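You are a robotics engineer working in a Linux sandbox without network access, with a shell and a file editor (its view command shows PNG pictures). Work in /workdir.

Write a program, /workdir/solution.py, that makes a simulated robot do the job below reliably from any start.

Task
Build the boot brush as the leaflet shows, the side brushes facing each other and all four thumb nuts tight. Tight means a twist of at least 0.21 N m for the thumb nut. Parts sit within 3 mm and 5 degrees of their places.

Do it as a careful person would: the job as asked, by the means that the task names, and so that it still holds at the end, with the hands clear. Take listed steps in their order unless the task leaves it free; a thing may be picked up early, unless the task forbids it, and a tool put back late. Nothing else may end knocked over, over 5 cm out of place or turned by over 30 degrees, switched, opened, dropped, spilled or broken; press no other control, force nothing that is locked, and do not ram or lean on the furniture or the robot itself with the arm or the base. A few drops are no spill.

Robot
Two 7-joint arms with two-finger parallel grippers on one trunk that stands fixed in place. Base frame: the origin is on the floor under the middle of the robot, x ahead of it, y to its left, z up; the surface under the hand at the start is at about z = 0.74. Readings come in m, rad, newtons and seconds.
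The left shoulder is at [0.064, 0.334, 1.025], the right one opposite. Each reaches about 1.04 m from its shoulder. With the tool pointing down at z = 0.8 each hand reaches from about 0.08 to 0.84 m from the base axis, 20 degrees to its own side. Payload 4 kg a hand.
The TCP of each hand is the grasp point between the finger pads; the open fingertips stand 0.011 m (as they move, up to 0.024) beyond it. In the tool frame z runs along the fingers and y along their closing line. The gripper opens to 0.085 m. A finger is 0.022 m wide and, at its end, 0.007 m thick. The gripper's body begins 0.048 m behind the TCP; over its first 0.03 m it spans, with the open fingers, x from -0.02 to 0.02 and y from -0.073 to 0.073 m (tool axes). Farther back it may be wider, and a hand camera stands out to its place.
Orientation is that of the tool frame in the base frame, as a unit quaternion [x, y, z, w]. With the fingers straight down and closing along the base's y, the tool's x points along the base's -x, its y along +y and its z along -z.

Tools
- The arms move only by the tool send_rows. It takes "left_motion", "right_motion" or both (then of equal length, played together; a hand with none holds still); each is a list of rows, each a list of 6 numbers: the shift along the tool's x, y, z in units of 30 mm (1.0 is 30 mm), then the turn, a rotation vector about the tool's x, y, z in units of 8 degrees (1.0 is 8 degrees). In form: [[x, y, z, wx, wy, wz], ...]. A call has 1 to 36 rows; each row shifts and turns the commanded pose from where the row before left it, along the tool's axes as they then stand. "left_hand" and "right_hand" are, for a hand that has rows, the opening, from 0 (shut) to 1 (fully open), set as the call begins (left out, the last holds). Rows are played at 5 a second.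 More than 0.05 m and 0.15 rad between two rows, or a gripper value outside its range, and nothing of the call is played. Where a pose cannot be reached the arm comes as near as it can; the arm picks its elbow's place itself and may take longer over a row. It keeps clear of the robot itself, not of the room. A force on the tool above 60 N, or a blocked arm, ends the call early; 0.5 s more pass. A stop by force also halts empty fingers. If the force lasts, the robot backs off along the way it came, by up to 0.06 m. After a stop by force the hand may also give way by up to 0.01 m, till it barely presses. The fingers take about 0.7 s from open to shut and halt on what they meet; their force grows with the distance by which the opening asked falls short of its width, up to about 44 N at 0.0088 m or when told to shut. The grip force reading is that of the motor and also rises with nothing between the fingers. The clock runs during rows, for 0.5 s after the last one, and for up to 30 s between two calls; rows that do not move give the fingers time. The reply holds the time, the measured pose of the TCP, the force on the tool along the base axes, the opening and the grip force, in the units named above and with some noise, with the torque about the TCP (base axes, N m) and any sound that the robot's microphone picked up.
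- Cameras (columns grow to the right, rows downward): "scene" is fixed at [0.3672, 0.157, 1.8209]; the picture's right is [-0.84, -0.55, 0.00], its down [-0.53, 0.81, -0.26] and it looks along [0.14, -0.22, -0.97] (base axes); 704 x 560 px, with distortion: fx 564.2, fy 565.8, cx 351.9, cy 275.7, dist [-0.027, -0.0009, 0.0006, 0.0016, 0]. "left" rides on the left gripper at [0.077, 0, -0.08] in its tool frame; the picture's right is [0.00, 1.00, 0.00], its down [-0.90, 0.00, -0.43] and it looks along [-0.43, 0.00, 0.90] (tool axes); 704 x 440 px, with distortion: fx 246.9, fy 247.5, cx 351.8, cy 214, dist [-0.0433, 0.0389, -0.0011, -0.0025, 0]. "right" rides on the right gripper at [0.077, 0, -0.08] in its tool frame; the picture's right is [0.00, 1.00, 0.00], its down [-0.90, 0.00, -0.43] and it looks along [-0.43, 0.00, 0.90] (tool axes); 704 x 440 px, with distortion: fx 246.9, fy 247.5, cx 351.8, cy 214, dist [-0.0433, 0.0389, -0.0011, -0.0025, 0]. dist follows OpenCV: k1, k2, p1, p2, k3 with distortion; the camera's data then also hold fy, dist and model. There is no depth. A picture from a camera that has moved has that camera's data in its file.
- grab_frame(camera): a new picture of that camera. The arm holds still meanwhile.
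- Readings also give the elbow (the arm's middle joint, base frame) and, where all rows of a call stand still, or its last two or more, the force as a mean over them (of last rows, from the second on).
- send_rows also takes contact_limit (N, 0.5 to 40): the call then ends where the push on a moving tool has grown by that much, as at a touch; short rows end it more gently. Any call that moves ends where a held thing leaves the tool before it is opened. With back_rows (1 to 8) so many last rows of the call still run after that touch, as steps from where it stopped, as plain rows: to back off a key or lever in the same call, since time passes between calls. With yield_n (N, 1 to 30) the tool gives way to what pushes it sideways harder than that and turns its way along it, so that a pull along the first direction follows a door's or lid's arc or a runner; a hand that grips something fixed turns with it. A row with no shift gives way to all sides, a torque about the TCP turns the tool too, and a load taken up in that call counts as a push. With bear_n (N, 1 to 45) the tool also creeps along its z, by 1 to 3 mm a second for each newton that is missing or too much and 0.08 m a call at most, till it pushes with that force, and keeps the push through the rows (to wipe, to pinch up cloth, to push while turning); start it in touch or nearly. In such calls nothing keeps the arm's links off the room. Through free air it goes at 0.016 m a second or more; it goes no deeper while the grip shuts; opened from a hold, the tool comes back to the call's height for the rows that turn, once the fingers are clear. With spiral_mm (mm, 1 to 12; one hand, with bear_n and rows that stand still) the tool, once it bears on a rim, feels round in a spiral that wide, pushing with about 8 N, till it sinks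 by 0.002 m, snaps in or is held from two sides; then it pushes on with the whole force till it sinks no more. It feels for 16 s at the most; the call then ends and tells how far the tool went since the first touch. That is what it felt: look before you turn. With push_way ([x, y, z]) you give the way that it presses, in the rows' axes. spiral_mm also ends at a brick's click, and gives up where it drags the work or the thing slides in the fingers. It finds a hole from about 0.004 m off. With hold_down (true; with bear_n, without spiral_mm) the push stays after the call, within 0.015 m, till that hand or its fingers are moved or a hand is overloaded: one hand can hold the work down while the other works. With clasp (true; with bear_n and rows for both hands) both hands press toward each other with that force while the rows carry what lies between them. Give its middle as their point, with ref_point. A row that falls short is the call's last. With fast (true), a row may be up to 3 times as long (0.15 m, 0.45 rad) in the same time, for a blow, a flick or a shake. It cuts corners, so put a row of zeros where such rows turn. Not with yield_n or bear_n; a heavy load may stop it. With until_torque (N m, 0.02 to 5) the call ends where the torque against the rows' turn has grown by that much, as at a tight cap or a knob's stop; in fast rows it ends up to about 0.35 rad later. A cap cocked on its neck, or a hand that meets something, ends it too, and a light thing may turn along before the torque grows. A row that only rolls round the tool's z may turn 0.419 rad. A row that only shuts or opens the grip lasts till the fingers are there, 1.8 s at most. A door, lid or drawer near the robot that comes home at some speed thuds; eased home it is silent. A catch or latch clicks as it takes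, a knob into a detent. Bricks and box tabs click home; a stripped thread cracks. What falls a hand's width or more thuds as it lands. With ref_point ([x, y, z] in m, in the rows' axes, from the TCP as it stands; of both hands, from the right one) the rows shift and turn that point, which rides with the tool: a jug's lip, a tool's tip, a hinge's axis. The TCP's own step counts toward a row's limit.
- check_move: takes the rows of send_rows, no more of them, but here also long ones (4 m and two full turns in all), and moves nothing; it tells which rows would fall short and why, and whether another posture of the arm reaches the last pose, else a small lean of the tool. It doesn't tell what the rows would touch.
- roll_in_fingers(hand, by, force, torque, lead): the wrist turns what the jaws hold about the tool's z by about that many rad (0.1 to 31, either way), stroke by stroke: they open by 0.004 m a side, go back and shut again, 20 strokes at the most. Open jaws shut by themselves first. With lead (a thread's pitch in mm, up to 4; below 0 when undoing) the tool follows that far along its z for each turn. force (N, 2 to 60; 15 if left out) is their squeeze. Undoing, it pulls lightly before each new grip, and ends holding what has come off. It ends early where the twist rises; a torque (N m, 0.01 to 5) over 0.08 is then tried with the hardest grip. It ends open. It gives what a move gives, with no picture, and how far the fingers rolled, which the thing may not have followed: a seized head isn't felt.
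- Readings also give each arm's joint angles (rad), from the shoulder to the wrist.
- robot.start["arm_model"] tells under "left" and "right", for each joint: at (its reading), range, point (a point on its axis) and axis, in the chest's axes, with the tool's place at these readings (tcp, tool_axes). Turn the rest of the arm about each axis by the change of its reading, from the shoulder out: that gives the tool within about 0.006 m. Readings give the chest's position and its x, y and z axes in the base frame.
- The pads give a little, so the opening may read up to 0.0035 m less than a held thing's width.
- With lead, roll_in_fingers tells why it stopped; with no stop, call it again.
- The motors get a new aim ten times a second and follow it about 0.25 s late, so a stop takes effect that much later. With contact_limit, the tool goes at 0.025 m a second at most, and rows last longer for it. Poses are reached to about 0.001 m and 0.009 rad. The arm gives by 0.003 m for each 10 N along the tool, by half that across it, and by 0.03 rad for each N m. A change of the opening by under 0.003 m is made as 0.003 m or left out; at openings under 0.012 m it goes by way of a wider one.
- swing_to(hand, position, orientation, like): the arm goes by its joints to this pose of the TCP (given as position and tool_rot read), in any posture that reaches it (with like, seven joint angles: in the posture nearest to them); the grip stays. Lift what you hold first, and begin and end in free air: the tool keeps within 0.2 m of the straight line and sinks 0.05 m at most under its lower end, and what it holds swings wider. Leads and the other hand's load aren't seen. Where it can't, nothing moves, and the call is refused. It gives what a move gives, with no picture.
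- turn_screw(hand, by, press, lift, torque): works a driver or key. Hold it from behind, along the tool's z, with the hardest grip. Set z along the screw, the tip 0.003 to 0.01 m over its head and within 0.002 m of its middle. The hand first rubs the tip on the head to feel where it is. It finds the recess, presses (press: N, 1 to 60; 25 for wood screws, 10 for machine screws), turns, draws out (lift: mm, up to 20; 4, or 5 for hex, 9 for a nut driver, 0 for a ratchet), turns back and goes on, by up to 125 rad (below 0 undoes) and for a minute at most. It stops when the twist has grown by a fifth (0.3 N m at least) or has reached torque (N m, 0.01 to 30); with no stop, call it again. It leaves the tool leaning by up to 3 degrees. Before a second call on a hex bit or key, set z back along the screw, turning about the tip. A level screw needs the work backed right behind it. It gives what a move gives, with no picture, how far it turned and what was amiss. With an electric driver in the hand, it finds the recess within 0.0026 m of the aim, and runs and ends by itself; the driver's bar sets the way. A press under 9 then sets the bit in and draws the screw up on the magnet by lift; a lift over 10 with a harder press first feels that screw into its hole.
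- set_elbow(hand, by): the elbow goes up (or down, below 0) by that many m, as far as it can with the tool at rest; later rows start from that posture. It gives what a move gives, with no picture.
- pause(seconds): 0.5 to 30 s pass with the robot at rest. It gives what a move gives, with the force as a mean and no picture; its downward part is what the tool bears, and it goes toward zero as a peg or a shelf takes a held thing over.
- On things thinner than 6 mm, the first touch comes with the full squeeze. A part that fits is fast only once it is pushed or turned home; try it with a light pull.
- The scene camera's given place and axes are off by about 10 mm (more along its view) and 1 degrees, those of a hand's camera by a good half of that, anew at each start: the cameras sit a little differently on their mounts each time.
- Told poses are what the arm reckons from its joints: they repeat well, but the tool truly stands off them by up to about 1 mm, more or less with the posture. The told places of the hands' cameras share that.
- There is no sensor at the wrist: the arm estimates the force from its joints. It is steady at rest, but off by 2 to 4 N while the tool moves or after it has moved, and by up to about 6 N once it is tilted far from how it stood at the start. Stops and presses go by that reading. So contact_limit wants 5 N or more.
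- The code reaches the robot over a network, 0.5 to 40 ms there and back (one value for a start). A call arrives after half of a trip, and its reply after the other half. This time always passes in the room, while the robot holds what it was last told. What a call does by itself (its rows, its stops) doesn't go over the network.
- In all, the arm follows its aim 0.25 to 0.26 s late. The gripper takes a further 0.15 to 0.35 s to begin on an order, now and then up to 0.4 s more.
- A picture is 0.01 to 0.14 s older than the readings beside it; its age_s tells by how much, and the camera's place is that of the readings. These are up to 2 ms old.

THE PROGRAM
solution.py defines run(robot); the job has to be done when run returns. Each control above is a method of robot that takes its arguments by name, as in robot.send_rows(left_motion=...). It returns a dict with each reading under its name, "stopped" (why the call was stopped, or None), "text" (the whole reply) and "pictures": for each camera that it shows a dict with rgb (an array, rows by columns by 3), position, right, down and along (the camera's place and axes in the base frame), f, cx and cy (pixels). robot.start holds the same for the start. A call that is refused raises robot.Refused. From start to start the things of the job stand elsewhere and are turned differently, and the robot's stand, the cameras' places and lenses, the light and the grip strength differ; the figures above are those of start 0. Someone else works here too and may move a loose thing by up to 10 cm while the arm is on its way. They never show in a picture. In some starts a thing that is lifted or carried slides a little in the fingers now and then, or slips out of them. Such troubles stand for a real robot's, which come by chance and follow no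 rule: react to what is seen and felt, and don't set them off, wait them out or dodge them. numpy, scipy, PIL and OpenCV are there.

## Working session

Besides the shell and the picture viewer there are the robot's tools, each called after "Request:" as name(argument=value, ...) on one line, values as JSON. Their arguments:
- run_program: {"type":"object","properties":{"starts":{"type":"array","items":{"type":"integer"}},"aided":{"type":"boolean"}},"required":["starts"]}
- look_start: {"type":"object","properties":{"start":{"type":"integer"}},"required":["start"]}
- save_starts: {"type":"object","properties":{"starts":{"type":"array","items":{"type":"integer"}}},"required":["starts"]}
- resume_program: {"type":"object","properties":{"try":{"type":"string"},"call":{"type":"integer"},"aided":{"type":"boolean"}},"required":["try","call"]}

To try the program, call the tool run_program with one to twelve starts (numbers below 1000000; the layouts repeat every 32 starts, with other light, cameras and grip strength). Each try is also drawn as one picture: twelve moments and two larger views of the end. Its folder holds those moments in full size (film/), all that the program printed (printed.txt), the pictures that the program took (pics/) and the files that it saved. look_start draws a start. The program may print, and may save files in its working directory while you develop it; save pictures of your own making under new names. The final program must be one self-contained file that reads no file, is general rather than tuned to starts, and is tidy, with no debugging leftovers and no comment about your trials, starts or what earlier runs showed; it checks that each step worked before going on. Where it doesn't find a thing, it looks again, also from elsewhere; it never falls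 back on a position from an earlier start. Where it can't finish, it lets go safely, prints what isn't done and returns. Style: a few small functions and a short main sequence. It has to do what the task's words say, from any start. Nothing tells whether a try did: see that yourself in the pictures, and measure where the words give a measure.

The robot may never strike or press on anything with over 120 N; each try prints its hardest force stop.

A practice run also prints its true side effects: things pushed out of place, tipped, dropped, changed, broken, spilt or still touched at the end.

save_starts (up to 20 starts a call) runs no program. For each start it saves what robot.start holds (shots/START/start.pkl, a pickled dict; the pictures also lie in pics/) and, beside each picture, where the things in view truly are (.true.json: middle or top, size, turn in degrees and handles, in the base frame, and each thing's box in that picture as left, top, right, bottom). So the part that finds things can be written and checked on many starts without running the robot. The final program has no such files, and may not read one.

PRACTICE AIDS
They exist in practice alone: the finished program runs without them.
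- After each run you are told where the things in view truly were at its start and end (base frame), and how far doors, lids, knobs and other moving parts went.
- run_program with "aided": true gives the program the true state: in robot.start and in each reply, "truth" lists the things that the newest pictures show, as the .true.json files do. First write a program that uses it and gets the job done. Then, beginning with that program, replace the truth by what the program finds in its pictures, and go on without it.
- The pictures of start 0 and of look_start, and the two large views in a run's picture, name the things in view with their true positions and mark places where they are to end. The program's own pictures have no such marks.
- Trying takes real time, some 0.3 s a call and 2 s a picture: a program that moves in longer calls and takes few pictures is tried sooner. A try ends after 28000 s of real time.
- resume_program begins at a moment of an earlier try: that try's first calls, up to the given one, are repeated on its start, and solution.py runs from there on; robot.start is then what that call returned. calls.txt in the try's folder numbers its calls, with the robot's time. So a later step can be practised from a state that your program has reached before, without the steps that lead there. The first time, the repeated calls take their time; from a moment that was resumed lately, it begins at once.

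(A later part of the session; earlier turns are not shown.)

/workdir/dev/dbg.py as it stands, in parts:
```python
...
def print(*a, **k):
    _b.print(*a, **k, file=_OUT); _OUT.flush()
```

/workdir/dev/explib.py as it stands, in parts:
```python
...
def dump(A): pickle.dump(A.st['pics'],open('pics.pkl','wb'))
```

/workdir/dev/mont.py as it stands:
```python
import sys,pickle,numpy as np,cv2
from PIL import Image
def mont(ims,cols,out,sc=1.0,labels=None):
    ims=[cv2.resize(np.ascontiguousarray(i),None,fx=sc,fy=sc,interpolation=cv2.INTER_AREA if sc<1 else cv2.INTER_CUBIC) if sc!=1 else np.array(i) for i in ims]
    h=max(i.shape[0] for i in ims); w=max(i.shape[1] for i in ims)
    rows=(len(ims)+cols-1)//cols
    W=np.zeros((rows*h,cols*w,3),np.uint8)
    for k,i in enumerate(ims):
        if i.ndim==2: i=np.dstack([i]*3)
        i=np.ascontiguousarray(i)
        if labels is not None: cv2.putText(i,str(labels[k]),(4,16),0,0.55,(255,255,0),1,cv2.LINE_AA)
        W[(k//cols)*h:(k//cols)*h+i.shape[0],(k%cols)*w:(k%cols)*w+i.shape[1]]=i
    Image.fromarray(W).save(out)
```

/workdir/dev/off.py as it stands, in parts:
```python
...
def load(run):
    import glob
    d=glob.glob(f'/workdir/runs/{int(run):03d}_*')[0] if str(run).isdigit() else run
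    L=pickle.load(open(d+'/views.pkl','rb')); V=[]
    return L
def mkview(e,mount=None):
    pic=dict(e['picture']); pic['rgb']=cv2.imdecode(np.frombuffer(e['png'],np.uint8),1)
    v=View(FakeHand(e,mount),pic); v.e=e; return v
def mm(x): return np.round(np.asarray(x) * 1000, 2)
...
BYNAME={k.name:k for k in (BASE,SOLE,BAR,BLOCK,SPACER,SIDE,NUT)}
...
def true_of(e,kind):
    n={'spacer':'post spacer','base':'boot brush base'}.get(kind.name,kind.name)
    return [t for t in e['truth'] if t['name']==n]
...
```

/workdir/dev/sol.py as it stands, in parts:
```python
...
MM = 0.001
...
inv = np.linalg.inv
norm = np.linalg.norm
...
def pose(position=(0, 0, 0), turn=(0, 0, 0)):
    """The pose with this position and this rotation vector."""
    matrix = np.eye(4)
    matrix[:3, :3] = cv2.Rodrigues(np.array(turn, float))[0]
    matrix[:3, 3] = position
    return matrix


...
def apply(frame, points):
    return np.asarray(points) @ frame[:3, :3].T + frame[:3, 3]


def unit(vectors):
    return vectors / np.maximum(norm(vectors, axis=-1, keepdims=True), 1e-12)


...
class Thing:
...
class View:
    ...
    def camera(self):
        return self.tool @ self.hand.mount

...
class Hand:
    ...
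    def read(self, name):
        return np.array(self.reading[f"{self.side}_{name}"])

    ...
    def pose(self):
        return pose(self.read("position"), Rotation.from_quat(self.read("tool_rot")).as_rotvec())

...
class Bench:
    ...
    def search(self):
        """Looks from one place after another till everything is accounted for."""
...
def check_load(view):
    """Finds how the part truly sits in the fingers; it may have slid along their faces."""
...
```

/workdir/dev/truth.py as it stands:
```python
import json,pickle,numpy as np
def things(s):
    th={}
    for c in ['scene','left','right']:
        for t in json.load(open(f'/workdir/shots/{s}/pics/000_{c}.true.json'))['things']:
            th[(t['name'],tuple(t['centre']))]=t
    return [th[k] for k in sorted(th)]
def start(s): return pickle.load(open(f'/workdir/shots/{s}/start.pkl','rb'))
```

```bash
cd /workdir/dev; cat > t64.py <<'EOF'
from off import *
import re
def vec(s): return np.array([float(x) for x in s.split()])*MM
out=[]
for d in sorted(glob.glob('/workdir/runs/024_*')):
    L=pickle.load(open(d+'/views.pkl','rb')); lines=open(d+'/log.txt').read().split('\n')
    cur=None
    for ln in lines:
        m=re.match(r"  approach \[v(\d+)",ln)
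        if m: cur=dict(v=int(m[1]),aims=[])
        if cur is None: continue
        if "_hand': 0.0}" in ln and 'tcp' not in cur: cur['tcp']=vec(re.search(r"p\[([^\]]*)\]",ln)[1])
        m=re.match(r"  check_load \[v(\d+)",ln)
        if m: cur['aims'].append(int(m[1]))
        m=re.match(r"  press_down .* above (\S+)",ln)
        if m: cur.setdefault('above',float(m[1]))
        m=re.match(r"  shows \[v(\d+).*\] (True|False)",ln)
        if m and 'above' in cur:
            cur['seat']=int(m[1]); cur['ok']=m[2]; c=cur; cur=None
            a=L[c['v']]['shows']; s=L[c['seat']]['shows']
            if a['kind'] not in ('thumb nut','spacer','side brush'): continue
            kind=BYNAME[a['kind']]
            hv=mkview(L[c['v']]); tool=hv.tool.copy(); tool[:3,3]=c['tcp']
            out.append(dict(run=d[-3:],kind=kind.name,grasp=tool,part=a['pose'],seat=s['pose'],aim=L[c['aims'][1]],aim0=L[c['aims'][0]],seated=L[c['seat']],above=c['above'],ok=c['ok'],st=s,final=L[-1]['truth'],pre=L[c['v']]))
pickle.dump(out,open('/tmp/aims.pkl','wb')); print(len(out))
EOF
python3 t64.py; cat > t65.py <<'EOF'
from off import *
A=pickle.load(open('/tmp/aims.pkl','rb'))
for name in ('thumb nut','spacer'):
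  R=[]
  for a in A:
    if a['kind']!=name: continue
    kind=BYNAME[name]; v=mkview(a['aim'])
    prior=inv(a['grasp'])@a['part']; mid=apply(prior,kind.middle); prior=pose((0,-mid[1],0))@prior
    v.hand.load=Thing(kind,prior.copy()); check_load(v); fit=v.hand.load.pose
    def truth(e,p): return min((np.array(t['centre']) for t in true_of(e,kind)),key=lambda c:norm(c-p))
    ps=apply(a['seat'],kind.middle); es=truth(a['seated'],ps)-ps
    if norm(es[:2])>.004: es=None
    pp,pf=[apply(v.tool@f,kind.middle) for f in (prior,fit)]; t=truth(a['aim'],pp)
    u=unit(pp-v.camera[:3,3]); al=(pf-pp)@u
    xdir=unit(v.tool[:3,0]*(1,1,0)); ydir=np.cross((0,0,-1),xdir)
    ph=pf-u*((pf-pp)[2]/u[2])  # keep the height
    if es is None: print('  failed',a['run'],mm(al),mm(pf-pp)); continue
    row=[(t-p-es)@xdir for p in (pp,pf,pf-al*u,pf-.7*al*u,ph)]+[(t-pf-es)@ydir,(t-pp)[2],(t-pf)[2],al,norm(pf-pp-al*u),a['above']*MM]
    R.append(row); print(a['run'],mm(row))
  R=np.array(R); print(name,'x: prior fit los-free 0.3los level | y | z prior, z fit, along, perp, above'); print(mm(R.mean(0))); print(mm(R.std(0)))
EOF
python3 t65.py
```

```text
108
256 [ 1.5   1.33  1.16  1.21  0.95  1.21 -0.05  0.44  0.28  0.46  2.2 ]
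257 [ 0.17  0.93  0.05  0.31 -0.03  0.09  0.35  1.62  1.46  0.38  2.4 ]
257 [ 0.09  1.43  0.33  0.66  0.44  0.52  0.55  1.96  1.92  0.41 -1.4 ]
257 [-0.38  0.55 -0.42 -0.13 -0.46 -0.56 -0.05  1.25  1.6   0.25 -1.3 ]
257 [-0.84  0.61 -0.54 -0.2  -0.38  0.22  0.65  1.94  1.9   0.45 -0.7 ]
258 [ 0.15  1.32  0.31  0.61  0.4  -0.5  -0.05  1.14  1.65  0.31 -1.  ]
258 [-0.05  0.58  0.09  0.23  0.16 -0.55  0.75  1.29  0.8   0.24 -0.8 ]
258 [-0.36  0.56 -0.16  0.05 -0.05  0.37  0.25  1.05  1.2   0.3  -0.3 ]
258 [-0.66  0.6  -0.29 -0.02 -0.07 -0.59 -0.15  0.73  1.46  0.5   0.1 ]
259 [ 0.3   1.47  0.48  0.78  0.58 -0.01  0.05  1.25  1.65  0.31 -1.  ]
259 [ 0.7   1.35  0.86  1.01  0.94 -0.49  0.35  0.92  0.84  0.27  0.3 ]
259 [-0.29  0.3  -0.06  0.05  0.06 -0.2   0.35  0.69  0.61  0.35  0.1 ]
259 [-0.71 -0.47 -0.66 -0.61 -0.63  0.34 -0.35 -0.14  0.31  0.06 -0.9 ]
260 [ 0.74  1.41  0.63  0.86  0.56  0.26 -0.05  1.05  1.28  0.2  -0.4 ]
260 [-0.5   0.05 -0.34 -0.22 -0.24 -0.49  0.45  0.84  0.64  0.22  0.  ]
260 [ 0.46  0.12 -0.01  0.03 -0.29 -0.04  0.75  1.28  0.22  0.6   0.  ]
260 [-0.37  1.02 -0.11  0.23  0.04 -0.15  0.15  1.42  1.85  0.4  -0.3 ]
261 [-1.69  0.58 -0.68 -0.3  -0.13 -0.18  0.45  1.42  2.13  1.28  1.6 ]
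261 [-0.51  0.34 -0.39 -0.17 -0.32 -0.39 -0.15  0.75  1.23  0.27  2.3 ]
261 [-0.63  0.16 -0.6  -0.37 -0.58 -0.21 -0.25  0.77  1.3   0.16 -0.4 ]
261 [-0.11  0.05 -0.3  -0.2  -0.42 -0.35  0.35  0.95  0.57  0.3   0.1 ]
262 [-0.43  1.75 -0.08  0.47  0.12 -0.39 -0.05  2.11  3.04  0.46 -1.3 ]
  failed 262 1.5 [-1.28 -0.05 -0.91]
262 [-0.69 -0.41 -0.51 -0.48 -0.4  -0.36  0.75  0.75  0.16  0.33  0.4 ]
262 [-0.05  0.57  0.08  0.22  0.14 -0.38  0.55  1.11  0.82  0.27 -1.  ]
262 [-1.41 -0.21 -0.28 -0.26  0.37 -0.3   1.75  0.99  0.12  1.42 -0.2 ]
263 [ 0.91  1.38  0.97  1.1   1.01 -0.51 -0.25  0.28  0.7   0.15 -0.5 ]
263 [ 0.42  1.1   0.62  0.77  0.72  0.42  0.65  1.18  0.82  0.26 -0.1 ]
263 [-0.64  0.1  -0.36 -0.22 -0.22  0.2   0.75  1.19  0.79  0.35  0.4 ]
263 [-0.71 -0.44 -0.57 -0.53 -0.5   0.33  0.55  0.63  0.22  0.2   0.2 ]
264 [ 0.34  0.4   0.26  0.3   0.21  0.13  0.25  0.5   0.23  0.19 -0.3 ]
264 [ 0.35  1.18  0.47  0.68  0.52 -0.68  0.95  1.92  1.26  0.41  1.5 ]
264 [-0.83  0.04 -0.83 -0.57 -0.85 -0.52 -0.15  1.02  1.44  0.28  0.2 ]
  failed 264 2.72 [-1.11 -1.37 -2.12]
269 [-0.14  0.93  0.14  0.38  0.33  0.1   0.45  1.18  1.24  0.39 -1.1 ]
269 [ 0.37  1.29  0.56  0.78  0.66 -0.63 -0.15  0.67  1.2   0.34 -0.  ]
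269 [ 0.2   0.53  0.26  0.34  0.3  -0.06  0.55  0.82  0.41  0.17 -0.  ]
269 [-0.25 -0.24 -0.21 -0.22 -0.19 -0.47  0.65  0.59 -0.04  0.18  1.1 ]
278 [ 0.25  0.81  0.31  0.46  0.36 -0.53 -0.25  0.26  0.75  0.13  0.  ]
278 [ 0.06  0.91  0.21  0.42  0.31 -0.47  0.45  1.13  1.06  0.27  2.3 ]
278 [ 0.07  0.92  0.42  0.57  0.6   0.63  0.25  0.68  0.85  0.56 -0.6 ]
278 [-0.78 -0.44 -0.96 -0.8  -1.11  0.25  0.45  1.2   0.78  0.29  0.2 ]
thumb nut x: prior fit los-free 0.3los level | y | z prior, z fit, along, perp, above
[-0.15  0.61 -0.    0.18  0.07 -0.12  0.31  1.02  1.02  0.36  0.04]
[0.62 0.61 0.5  0.5  0.5  0.42 0.42 0.47 0.64 0.26 1.01]
256 [-0.69 -0.2  -0.77 -0.6  -0.81 -1.05  0.29  1.18  1.01  0.21  0.7 ]
256 [ 0.41 -0.66 -0.14 -0.3  -0.42  0.63  0.3  -0.05 -0.91  0.68  0.5 ]
256 [-0.42 -0.1  -0.38 -0.3  -0.36 -0.11  0.7   1.07  0.49  0.07 -0.3 ]
256 [ 0.16 -0.25  0.28  0.12  0.33  0.51  0.6  -0.24 -0.93  0.14  1.6 ]
257 [ 0.65  0.59  0.64  0.62  0.63 -1.02  0.5   0.45 -0.08  0.29 -1.6 ]
257 [-0.16 -0.81 -0.09 -0.3   0.06 -0.18  0.03 -0.54 -0.87  0.35 -3.7 ]
257 [-0.18 -1.26 -0.1  -0.44  0.26 -0.05  0.6  -0.08 -1.27  0.35  1.2 ]
258 [ 0.92  0.47  0.6   0.56  0.44  0.44  0.4   0.44 -0.23  0.42 -0.9 ]
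258 [ 0.03 -0.51 -0.11 -0.23 -0.18 -0.52  0.6   0.13 -0.7   0.3   0.3 ]
258 [ 0.57  1.52  0.52  0.82  0.5   0.28  0.1   1.6   1.78  0.18 -0.4 ]
258 [ 0.07 -0.67 -0.47 -0.53 -0.55  0.2   0.43  0.1  -0.57  0.6   0.  ]
259 [ 0.2  -0.03 -0.04 -0.03 -0.16 -0.31  0.5   0.7   0.02  0.48 -0.2 ]
259 [ 0.37  0.38  0.34  0.35  0.32  0.12  0.5   0.58  0.06  0.31 -0.6 ]
259 [-0.75 -0.34 -0.87 -0.71 -0.93  0.38  0.4   1.28  0.95  0.32 -0.2 ]
259 [ 0.27  0.2   0.1   0.13  0.1  -0.22  0.75  3.05  2.29  0.3  -2.6 ]
260 [-0.25 -0.25 -0.27 -0.26 -0.28 -0.67  0.2   0.24  0.04  0.09 -1.  ]
260 [-0.47 -1.   -0.49 -0.64 -0.49  0.74  0.1  -0.62 -0.89  0.16  0.8 ]
260 [-0.17 -0.43 -0.29 -0.33 -0.35 -0.68 -0.   -0.12 -0.26  0.23  0.7 ]
260 [ 0.71 -0.11  0.46  0.29  0.14  0.25 -0.19 -0.41 -0.76  0.39  0.8 ]
261 [-0.17 -0.42 -0.12 -0.21 -0.09  0.26  0.7   0.24 -0.51  0.12  1.2 ]
261 [-1.19 -1.07 -1.15 -1.13 -1.13 -0.36  0.7   0.79  0.14  0.06  0.6 ]
261 [-0.76 -0.71 -0.79 -0.76 -0.8  -0.42  0.5   0.63  0.14  0.2   0.  ]
261 [-1.17 -2.63 -1.03 -1.51 -0.43  0.44  0.12 -0.93 -1.77  0.32 87.8 ]
262 [-0.39 -0.46 -0.69 -0.62 -0.84 -0.34 -0.3   0.23  0.39  0.42 -0.1 ]
262 [ 0.05 -0.64 -0.31 -0.41 -0.5  -0.44 -0.1  -0.29 -0.56  0.54 -0.  ]
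262 [-0.46 -0.7  -0.51 -0.57 -0.57  0.53 -0.38 -0.5  -0.26  0.24  1.5 ]
262 [ 0.35 -1.19  0.2  -0.22 -0.58 -0.39 -0.62 -0.89 -1.51  0.38 87.7 ]
262 [ 0.08  0.02  0.33  0.23  0.44 -0.38 -0.7  -1.32 -0.54  0.37  0.7 ]
263 [-0.02  0.65  0.15  0.3   0.21  0.59  0.1   0.78  0.93  0.19 -2.3 ]
263 [ 0.27 -0.96 -0.02 -0.3  -0.14  0.33  0.2  -1.03 -1.7   0.34  1.5 ]
263 [-0.35 -0.29 -0.   -0.09  0.14 -0.    0.5  -0.17 -0.53  0.43  0.7 ]
263 [ 0.48 -0.86  0.11 -0.18 -0.04  0.2  -0.1  -1.35 -1.77  0.44  0.2 ]
264 [ 0.36  0.52  0.36  0.41  0.36  0.25 -0.03  0.8   0.84  0.13 -0.8 ]
264 [ 0.43  0.04  0.31  0.23  0.26  0.02  0.1  -0.25 -0.51  0.3   0.9 ]
264 [ 1.18  0.67  1.36  1.15  1.43 -0.82  0.7  -0.51 -1.3   0.4   1.1 ]
264 [-0.51 -1.1  -0.74 -0.85 -0.83 -0.66  0.7   0.27 -0.68  0.44 -0.2 ]
269 [ 0.66  0.54  0.51  0.52  0.43  0.45 -0.4  -0.26  0.03  0.19 -0.3 ]
269 [ 0.35  0.36  0.42  0.4   0.45 -0.57  0.1  -0.03 -0.1   0.16  0.9 ]
269 [-0.3  -1.18 -0.77 -0.89 -0.84 -0.42  0.2  -0.72 -1.17  0.5   0.2 ]
269 [ 0.35 -0.21 -0.01 -0.07 -0.05  0.14  0.02 -0.42 -0.61  0.4  -0.6 ]
278 [-0.21 -0.85 -0.05 -0.29  0.03  0.08 -0.3  -1.59 -1.42  0.41  0.7 ]
278 [-0.56  0.05 -0.43 -0.29 -0.36  0.42  0.6   1.12  0.78  0.21 -0.  ]
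278 [-0.22 -0.92 -0.46 -0.6  -0.62 -0.9   0.8   0.42 -0.73  0.33  1.6 ]
278 [ 0.2   0.15  0.13  0.14  0.08 -0.14 -0.1  -0.02  0.03  0.18 -0.1 ]
spacer x: prior fit los-free 0.3los level | y | z prior, z fit, along, perp, above
[-0.01 -0.33 -0.1  -0.17 -0.13 -0.08  0.22  0.09 -0.3   0.31  4.05]
[ 0.51  0.71  0.51  0.52  0.51  0.47  0.38  0.85  0.89  0.14 18.3 ]
```

```bash
cd /workdir; wc -l dev/src/*.py; cat dev/build.sh; cat dev/src/10_geometry.py dev/src/20_shapes.py
```

```text
   89 dev/src/10_geometry.py
  212 dev/src/20_shapes.py
   32 dev/src/25_maps.py
  358 dev/src/30_vision.py
  138 dev/src/35_strays.py
  188 dev/src/40_arm.py
  178 dev/src/50_plan.py
  191 dev/src/60_bench.py
  394 dev/src/70_job.py
 1780 total
#!/bin/bash
# usage: build.sh [extra files appended]
cd /workdir; cat dev/src/[0-9]*.py > dev/sol.py; cat dev/sol.py "$@" > solution.py; python3 -c "import ast;ast.parse(open('solution.py').read())"
"""Builds the boot brush as its leaflet shows: sole brushes, mud bar, spacers, side brushes, thumb nuts.

Things are found by fitting their shapes to the hand cameras' pictures, after each camera has been
calibrated on the base plate. Poses are 4 x 4 matrices in metres; shapes are written in millimetres.
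"""
from dataclasses import dataclass, replace
from functools import lru_cache
from itertools import islice, product

import cv2
import numpy as np
from scipy.ndimage import gaussian_filter
from scipy.spatial.transform import Rotation

MM = 0.001
DEG = np.pi / 180
TABLE = 0.74
inv = np.linalg.inv
norm = np.linalg.norm


class Setback(Exception):
    """A step did not work; it may be tried again after a new look."""


# ---------------------------------------------------------------- geometry

def pose(position=(0, 0, 0), turn=(0, 0, 0)):
    """The pose with this position and this rotation vector."""
    matrix = np.eye(4)
    matrix[:3, :3] = cv2.Rodrigues(np.array(turn, float))[0]
    matrix[:3, 3] = position
    return matrix


def spin(angle):
    return pose(turn=(0, 0, angle))


def raised(frame, height):
    return pose((0, 0, height)) @ frame


def turn_of(frame):
    return Rotation.from_matrix(frame[:3, :3]).as_rotvec()


def heading(frame):
    return np.arctan2(frame[1, 0], frame[0, 0])


def slant(frame):
    """How far the frame's z axis stands off the upward direction."""
    return np.arccos(np.clip(frame[2, 2], -1, 1))


def levelled(frame, z):
    return pose((*frame[:2, 3], z)) @ spin(heading(frame))


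def is_near(frame, other, distance, angle):
    return norm(frame[:3, 3] - other[:3, 3]) < distance and norm(turn_of(inv(frame) @ other)) < angle


def wrap(angle):
    return (angle + np.pi) % (2 * np.pi) - np.pi


def apply(frame, points):
    return np.asarray(points) @ frame[:3, :3].T + frame[:3, 3]


def unit(vectors):
    return vectors / np.maximum(norm(vectors, axis=-1, keepdims=True), 1e-12)


def lattice(low, high, pitch):
    """Points all through a box."""
    return np.array(list(product(*(np.linspace(a, b, int((b - a) / pitch) + 2) for a, b in zip(low, high)))))


def nudged(frame, step, pivot):
    """The frame after a shift and a turn (six numbers) along the axes of the pivot."""
    return pivot @ pose(step[:3], step[3:]) @ inv(pivot) @ frame


DOWN = pose(turn=(0, np.pi, 0))


# ---------------------------------------------------------------- shapes

UNSEEN, BLUE, GREEN, WOOD, RUST, BLACK, WHITE, BRASS, STEEL, HOLE = range(10)


class Solid:
    """A convex upright prism of one colour. A HOLE is only the mouth of a bore, an UNSEEN one a line on an underside."""

    def __init__(self, outline, low, high, colour, sharp=True, creased=True):
        outline = np.asarray(outline, float)
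        self.colour = colour
        bottom, top = (np.c_[outline, np.full(len(outline), z)] * MM for z in (low, high))
        self.corners = np.r_[bottom, top]
        up = np.array([0, 0, 1.0])
        sides = unit(np.cross(np.roll(top, -1, 0) - top, up))
        self.normals = np.r_[sides, [up, -up]]
        self.offsets = np.r_[(sides * top).sum(1), high * MM, -low * MM]
        self.edges = []
        for k in range(len(outline) if sharp else 0):
            following = (k + 1) % len(outline)
            self.add_edge(top[k], top[following], sides[k], -up if colour == UNSEEN else up, creased)
            if high > low:
                self.add_edge(bottom[k], bottom[following], sides[k], -up, creased)
                self.add_edge(bottom[k], top[k], sides[k], sides[k - 1], crease=False)

    def add_edge(self, start, end, face, other_face, crease):
        """Samples an edge: point, direction, both faces' normals, colour, whether it shows as a crease."""
        length = norm(end - start)
        count = int(np.clip(length / (2.5 * MM), 1, 4 + length / (5 * MM)))
        for share in (np.arange(count) + 0.5) / count:
            self.edges.append(np.r_[start + share * (end - start), (end - start) / length,
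                                    face, other_face, self.colour, crease])

    def gaps(self, points):
        """How far each point lies outside this solid, at least."""
        return (points @ self.normals.T - self.offsets).max(1)

    def hides(self, points, eye):
        """Which of the points this solid hides from the eye."""
        depth = self.offsets - 0.2 * MM - points @ self.normals.T
        rate = (eye - points) @ self.normals.T
        crossing = depth / np.where(abs(rate) < 1e-12, 1e-12, rate)
        enter = np.where(rate < 0, crossing, 0).max(1)
        leave = np.where(rate >= 0, crossing, 1).min(1)
        return np.maximum(enter, 0) < np.minimum(leave, 1)


def box(xs, ys, zs, colour=BLACK, sharp=True, creased=True):
    (x0, x1), (y0, y1) = sorted(xs), sorted(ys)
    return Solid([(x0, y0), (x1, y0), (x1, y1), (x0, y1)], *zs, colour, sharp, creased)


def rod(x, y, diameter, zs, colour, sharp=True):
    angles = np.linspace(0, 2 * np.pi, 12 if diameter < 12 else 32, endpoint=False)
    radius = diameter / 2 / np.cos(angles[1] / 2)
    return Solid(np.c_[x + radius * np.cos(angles), y + radius * np.sin(angles)], *zs, colour, sharp)


def bore(x, y, diameter, z):
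    return rod(x, y, diameter, (z, z), HOLE)


def ring_below(diameter):
    return rod(0, 0, diameter, (0, 0), UNSEEN)


@dataclass(eq=False)
class Kind:
    """A kind of thing. Its frame lies under its middle, x along its length; the fingers close along y."""
    name: str
    solids: list
    colour: int                 # the colour that gives it away
    period: float               # it looks the same after this turn about z; 0 if it is round
    count: int = 1
    sides: tuple = (0, 0)       # y of the faces that the fingers take
    tip_height: float = 0       # of the fingertips over its underside
    grip_offsets: tuple = (0,)  # where along x it may be taken
    entry: float = 0            # how far it slides down its pins, posts or slots
    bites: tuple = ()           # pieces (axis, xs, ys, zs) that may be squeezed along that axis to pick it up anyhow
    reversible: bool = False    # whether it is the same upside down
    most_lean: float = 56       # of the tool, in degrees, as it fits the part
    rolls: tuple = (0,)         # the turns about x, in degrees, at which it stands on the table

    def __post_init__(self):
        self.edges = np.array([edge for solid in self.solids for edge in solid.edges])
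        self.corners = np.concatenate([solid.corners for solid in self.solids])
        self.skin = np.r_[self.corners, self.edges[:, :3]]
        self.middle = (self.corners.min(0) + self.corners.max(0)) / 2
        self.size = np.ptp(self.corners, axis=0)
        self.width = (self.sides[1] - self.sides[0]) * MM

    def resting(self, middle, angle, roll=0):
        """The pose in which it stands on the table, with its middle at this place and with this heading."""
        frame = spin(angle) @ pose(turn=(roll * DEG, 0, 0))
        frame[:3, 3] = *(middle[:2] - apply(frame, self.middle)[:2]), TABLE - apply(frame, self.corners)[:, 2].min()
        return frame

    def alike(self, frame):
        """The poses that cannot be told from this one."""
        return np.array([frame @ spin(angle) for angle in np.arange(0, 2 * np.pi - 0.01, self.period or 15 * DEG)])

    def turned_over(self, frame):
        """The pose with the other side up, and the first solid in the same place."""
        middle = self.solids[0].corners.mean(0)
        return frame @ pose(middle) @ DOWN @ pose(-middle)

    def coincides(self, frame, other, distance, angle):
        """Whether it lies much the same in both poses."""
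        offset = inv(frame) @ other
        twist = abs((heading(offset) + self.period / 2) % self.period - self.period / 2) if self.period else 0
        return norm(apply(offset, self.middle) - self.middle) < distance and max(slant(offset), twist) < angle


PLATE = 13.7
PINS = list(product((-62, 0, 62), (-36, 36)))
POSTS = list(product((-66.9, 53.1), (-100, 100)))
SLOT = -114
THREAD = 7.5     # a nut that is set on its post has this far to go

BASE = Kind("base", [box((-129.4, 92.7), (-124.5, 124.5), (0, 12.5), GREEN)]
            + [rod(x, y, 6.4, (22.8, 23.8), WHITE) for x, y in PINS]
            + [rod(x, y, 7.5, (PLATE, 88.5), GREEN) for x, y in POSTS]
            + [rod(x, y, 7.5, (88.5, 96.7), WHITE) for x, y in POSTS]
            + [rod(x, y, 6, (96.7, 101), WHITE) for x, y in POSTS]
            + [box((SLOT - 8.3, SLOT + 8.3), (58.1 * s, 77.6 * s), (PLATE, 41.3), GREEN) for s in (-1, 1)],
            GREEN, 2 * np.pi)
SOLE = Kind("sole brush", [box((-55, 55), (-18, 18), (0, 15), WOOD, creased=False)]
            + [box((-51, 51), (y - 2.9, y + 2.9), (15, 39), BLACK, sharp=False) for y in (-13.2, -4.4, 4.4, 13.2)],
            BLACK, np.pi, 3, (-18, 18), 3, (0, -15, 15), 10,
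            ((1, (-53, 53), (-18, 18), (0, 15)), (1, (-50, 50), (-16, 16), (19, 39)), (2, (-50, 50), (-16, 16), (0, 39))))
BAR = Kind("mud bar", [box((-70, 70), (-2, 2), (8, 53), STEEL, creased=False), box((-69.1, 69.1), (-1.1, 1.1), (54, 54), STEEL)],
           STEEL, np.pi, 1, (-2, 2), 34, (0, -20, 20, -40, 40), 28,
           ((1, (-70, 70), (-2, 2), (8, 54)), (2, (-70, 70), (-2, 2), (8, 54))), reversible=True, most_lean=16)
BLOCK = Kind("bar block", [box((-40, 40), (-28, 28), (0, 8), WOOD), box((-40, 40), (-12, 12), (8, 26), WOOD)], WOOD, np.pi)
# The mud bar as it stands in its block.
RACK = replace(BAR, solids=BLOCK.solids + BAR.solids, colour=WOOD, reversible=False, bites=((1, (-70, 70), (-2, 2), (33, 54)),))
SPACER = Kind("spacer", [rod(0, 0, 22, (0.6, 34.4), WHITE), rod(0, 0, 20, (0, 0.6), WHITE, sharp=False), bore(0, 0, 8.7, 34.4)],
              WHITE, 0, 4, (-11, 11), 22, (0,), 87.3,
              ((1, (-4, 4), (-11, 11), (0, 35)), (2, (-7, 7), (-7, 7), (0, 35))), reversible=True)
SIDE = Kind("side brush", [box((-85, 85), (-13, 13), (0, 40), WOOD),
                           box((-78, 78), (13, 42), (3, 37), RUST, sharp=False),
                           bore(-60, 0, 9.2, 40), bore(60, 0, 9.2, 40)],
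            RUST, 2 * np.pi, 2, (-13, 42), 18, (0, -20, 20), 52.3,
            ((1, (-78, 78), (-13, 42), (3, 37)), (2, (-85, 85), (-13, 13), (0, 40))), reversible=True, rolls=(0, -6))
NUT = Kind("thumb nut", [rod(0, 0, 29, (5.4, 16.5), BRASS), rod(0, 0, 16, (0, 5.4), BRASS, sharp=False), bore(0, 0, 8.6, 16.5),
                        ring_below(8.6), ring_below(16)],
           BRASS, 0, 4, (-15, 15), 4, (0,), 4.8,
           ((1, (-4, 4), (-15, 15), (5.4, 16.5)), (2, (-5.5, 5.5), (-5.5, 5.5), (0, 16.5))), most_lean=1)


SEATS = ([(SOLE, pose((x * MM, 0, PLATE * MM)) @ spin(np.pi / 2)) for x in (0, -62, 62)]
         + [(BAR, pose((SLOT * MM, 0, (PLATE - 8) * MM)) @ spin(np.pi / 2))]
         + [(SPACER, pose(np.multiply((x, y, PLATE), MM))) for x, y in POSTS]
         + [(SIDE, pose(np.multiply((-6.9, y, PLATE + 35), MM)) @ spin(turn)) for y, turn in ((-100, 0), (100, np.pi))]
         + [(NUT, pose(np.multiply((x, y, PLATE + 75 + THREAD), MM))) for x, y in POSTS])


def fingertip(width):
    """How far the fingertips stand beyond the TCP at this opening."""
    return np.sqrt((57.1 * MM) ** 2 - (width / 2 - 4.9 * MM) ** 2) - 31.8 * MM


def fingers(width):
    """The fingers and their links at this opening, as boxes in the tool frame."""
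    half, tip = width / 2 / MM, fingertip(width) / MM
    solids = [box((-20, 20), (-half - 33, half + 33), (-78, -48), sharp=False)]
    for s in (-1, 1):
        solids += [box((-11, 11), (s * half, s * (half + 7.5)), (tip - 7, tip), sharp=False),
                   box((-11, 11), (s * half, s * (half + 13.5)), (tip - 38, tip - 7), sharp=False),
                   box((-18, 18), (s * half * 0.7, s * (half + 31)), (-48, tip - 39), sharp=False)]
    return solids


HAND_BODY = [box((-20, 20), (-72, 72), (-95, -62), sharp=False), rod(0, 0, 84, (-310, -98), BLACK, sharp=False),
             box((40, 100), (-18, 18), (-120, -80), sharp=False), box((-58, -30), (-18, 18), (-120, -82), sharp=False),
             box((35, 86), (-47, 47), (-172, -134), sharp=False)]


@lru_cache
def hand_points(width):
    """Points all over the hand at this opening, in the tool frame."""
    points = []
    for solid in fingers(width) + HAND_BODY:
        inner = lattice(solid.corners.min(0), solid.corners.max(0), 9 * MM)
        points.append(inner[abs(solid.gaps(inner)) < 3 * MM])
    return np.concatenate(points)


@dataclass(eq=False)
class Thing:
    kind: Kind
    pose: np.ndarray

    @property
    def middle(self):
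        return apply(self.pose, self.kind.middle)

    @property
    def foot(self):
        """How far its lowest point is over the table."""
        return apply(self.pose, self.kind.corners)[:, 2].min() - TABLE

    @property
    def upright(self):
        return slant(self.pose) < 7 * DEG and abs(self.foot) < MM


def carried(frame, things):
    """The things, whose poses are given in this frame, in the robot's frame."""
    return [Thing(thing.kind, frame @ thing.pose) for thing in things]
```

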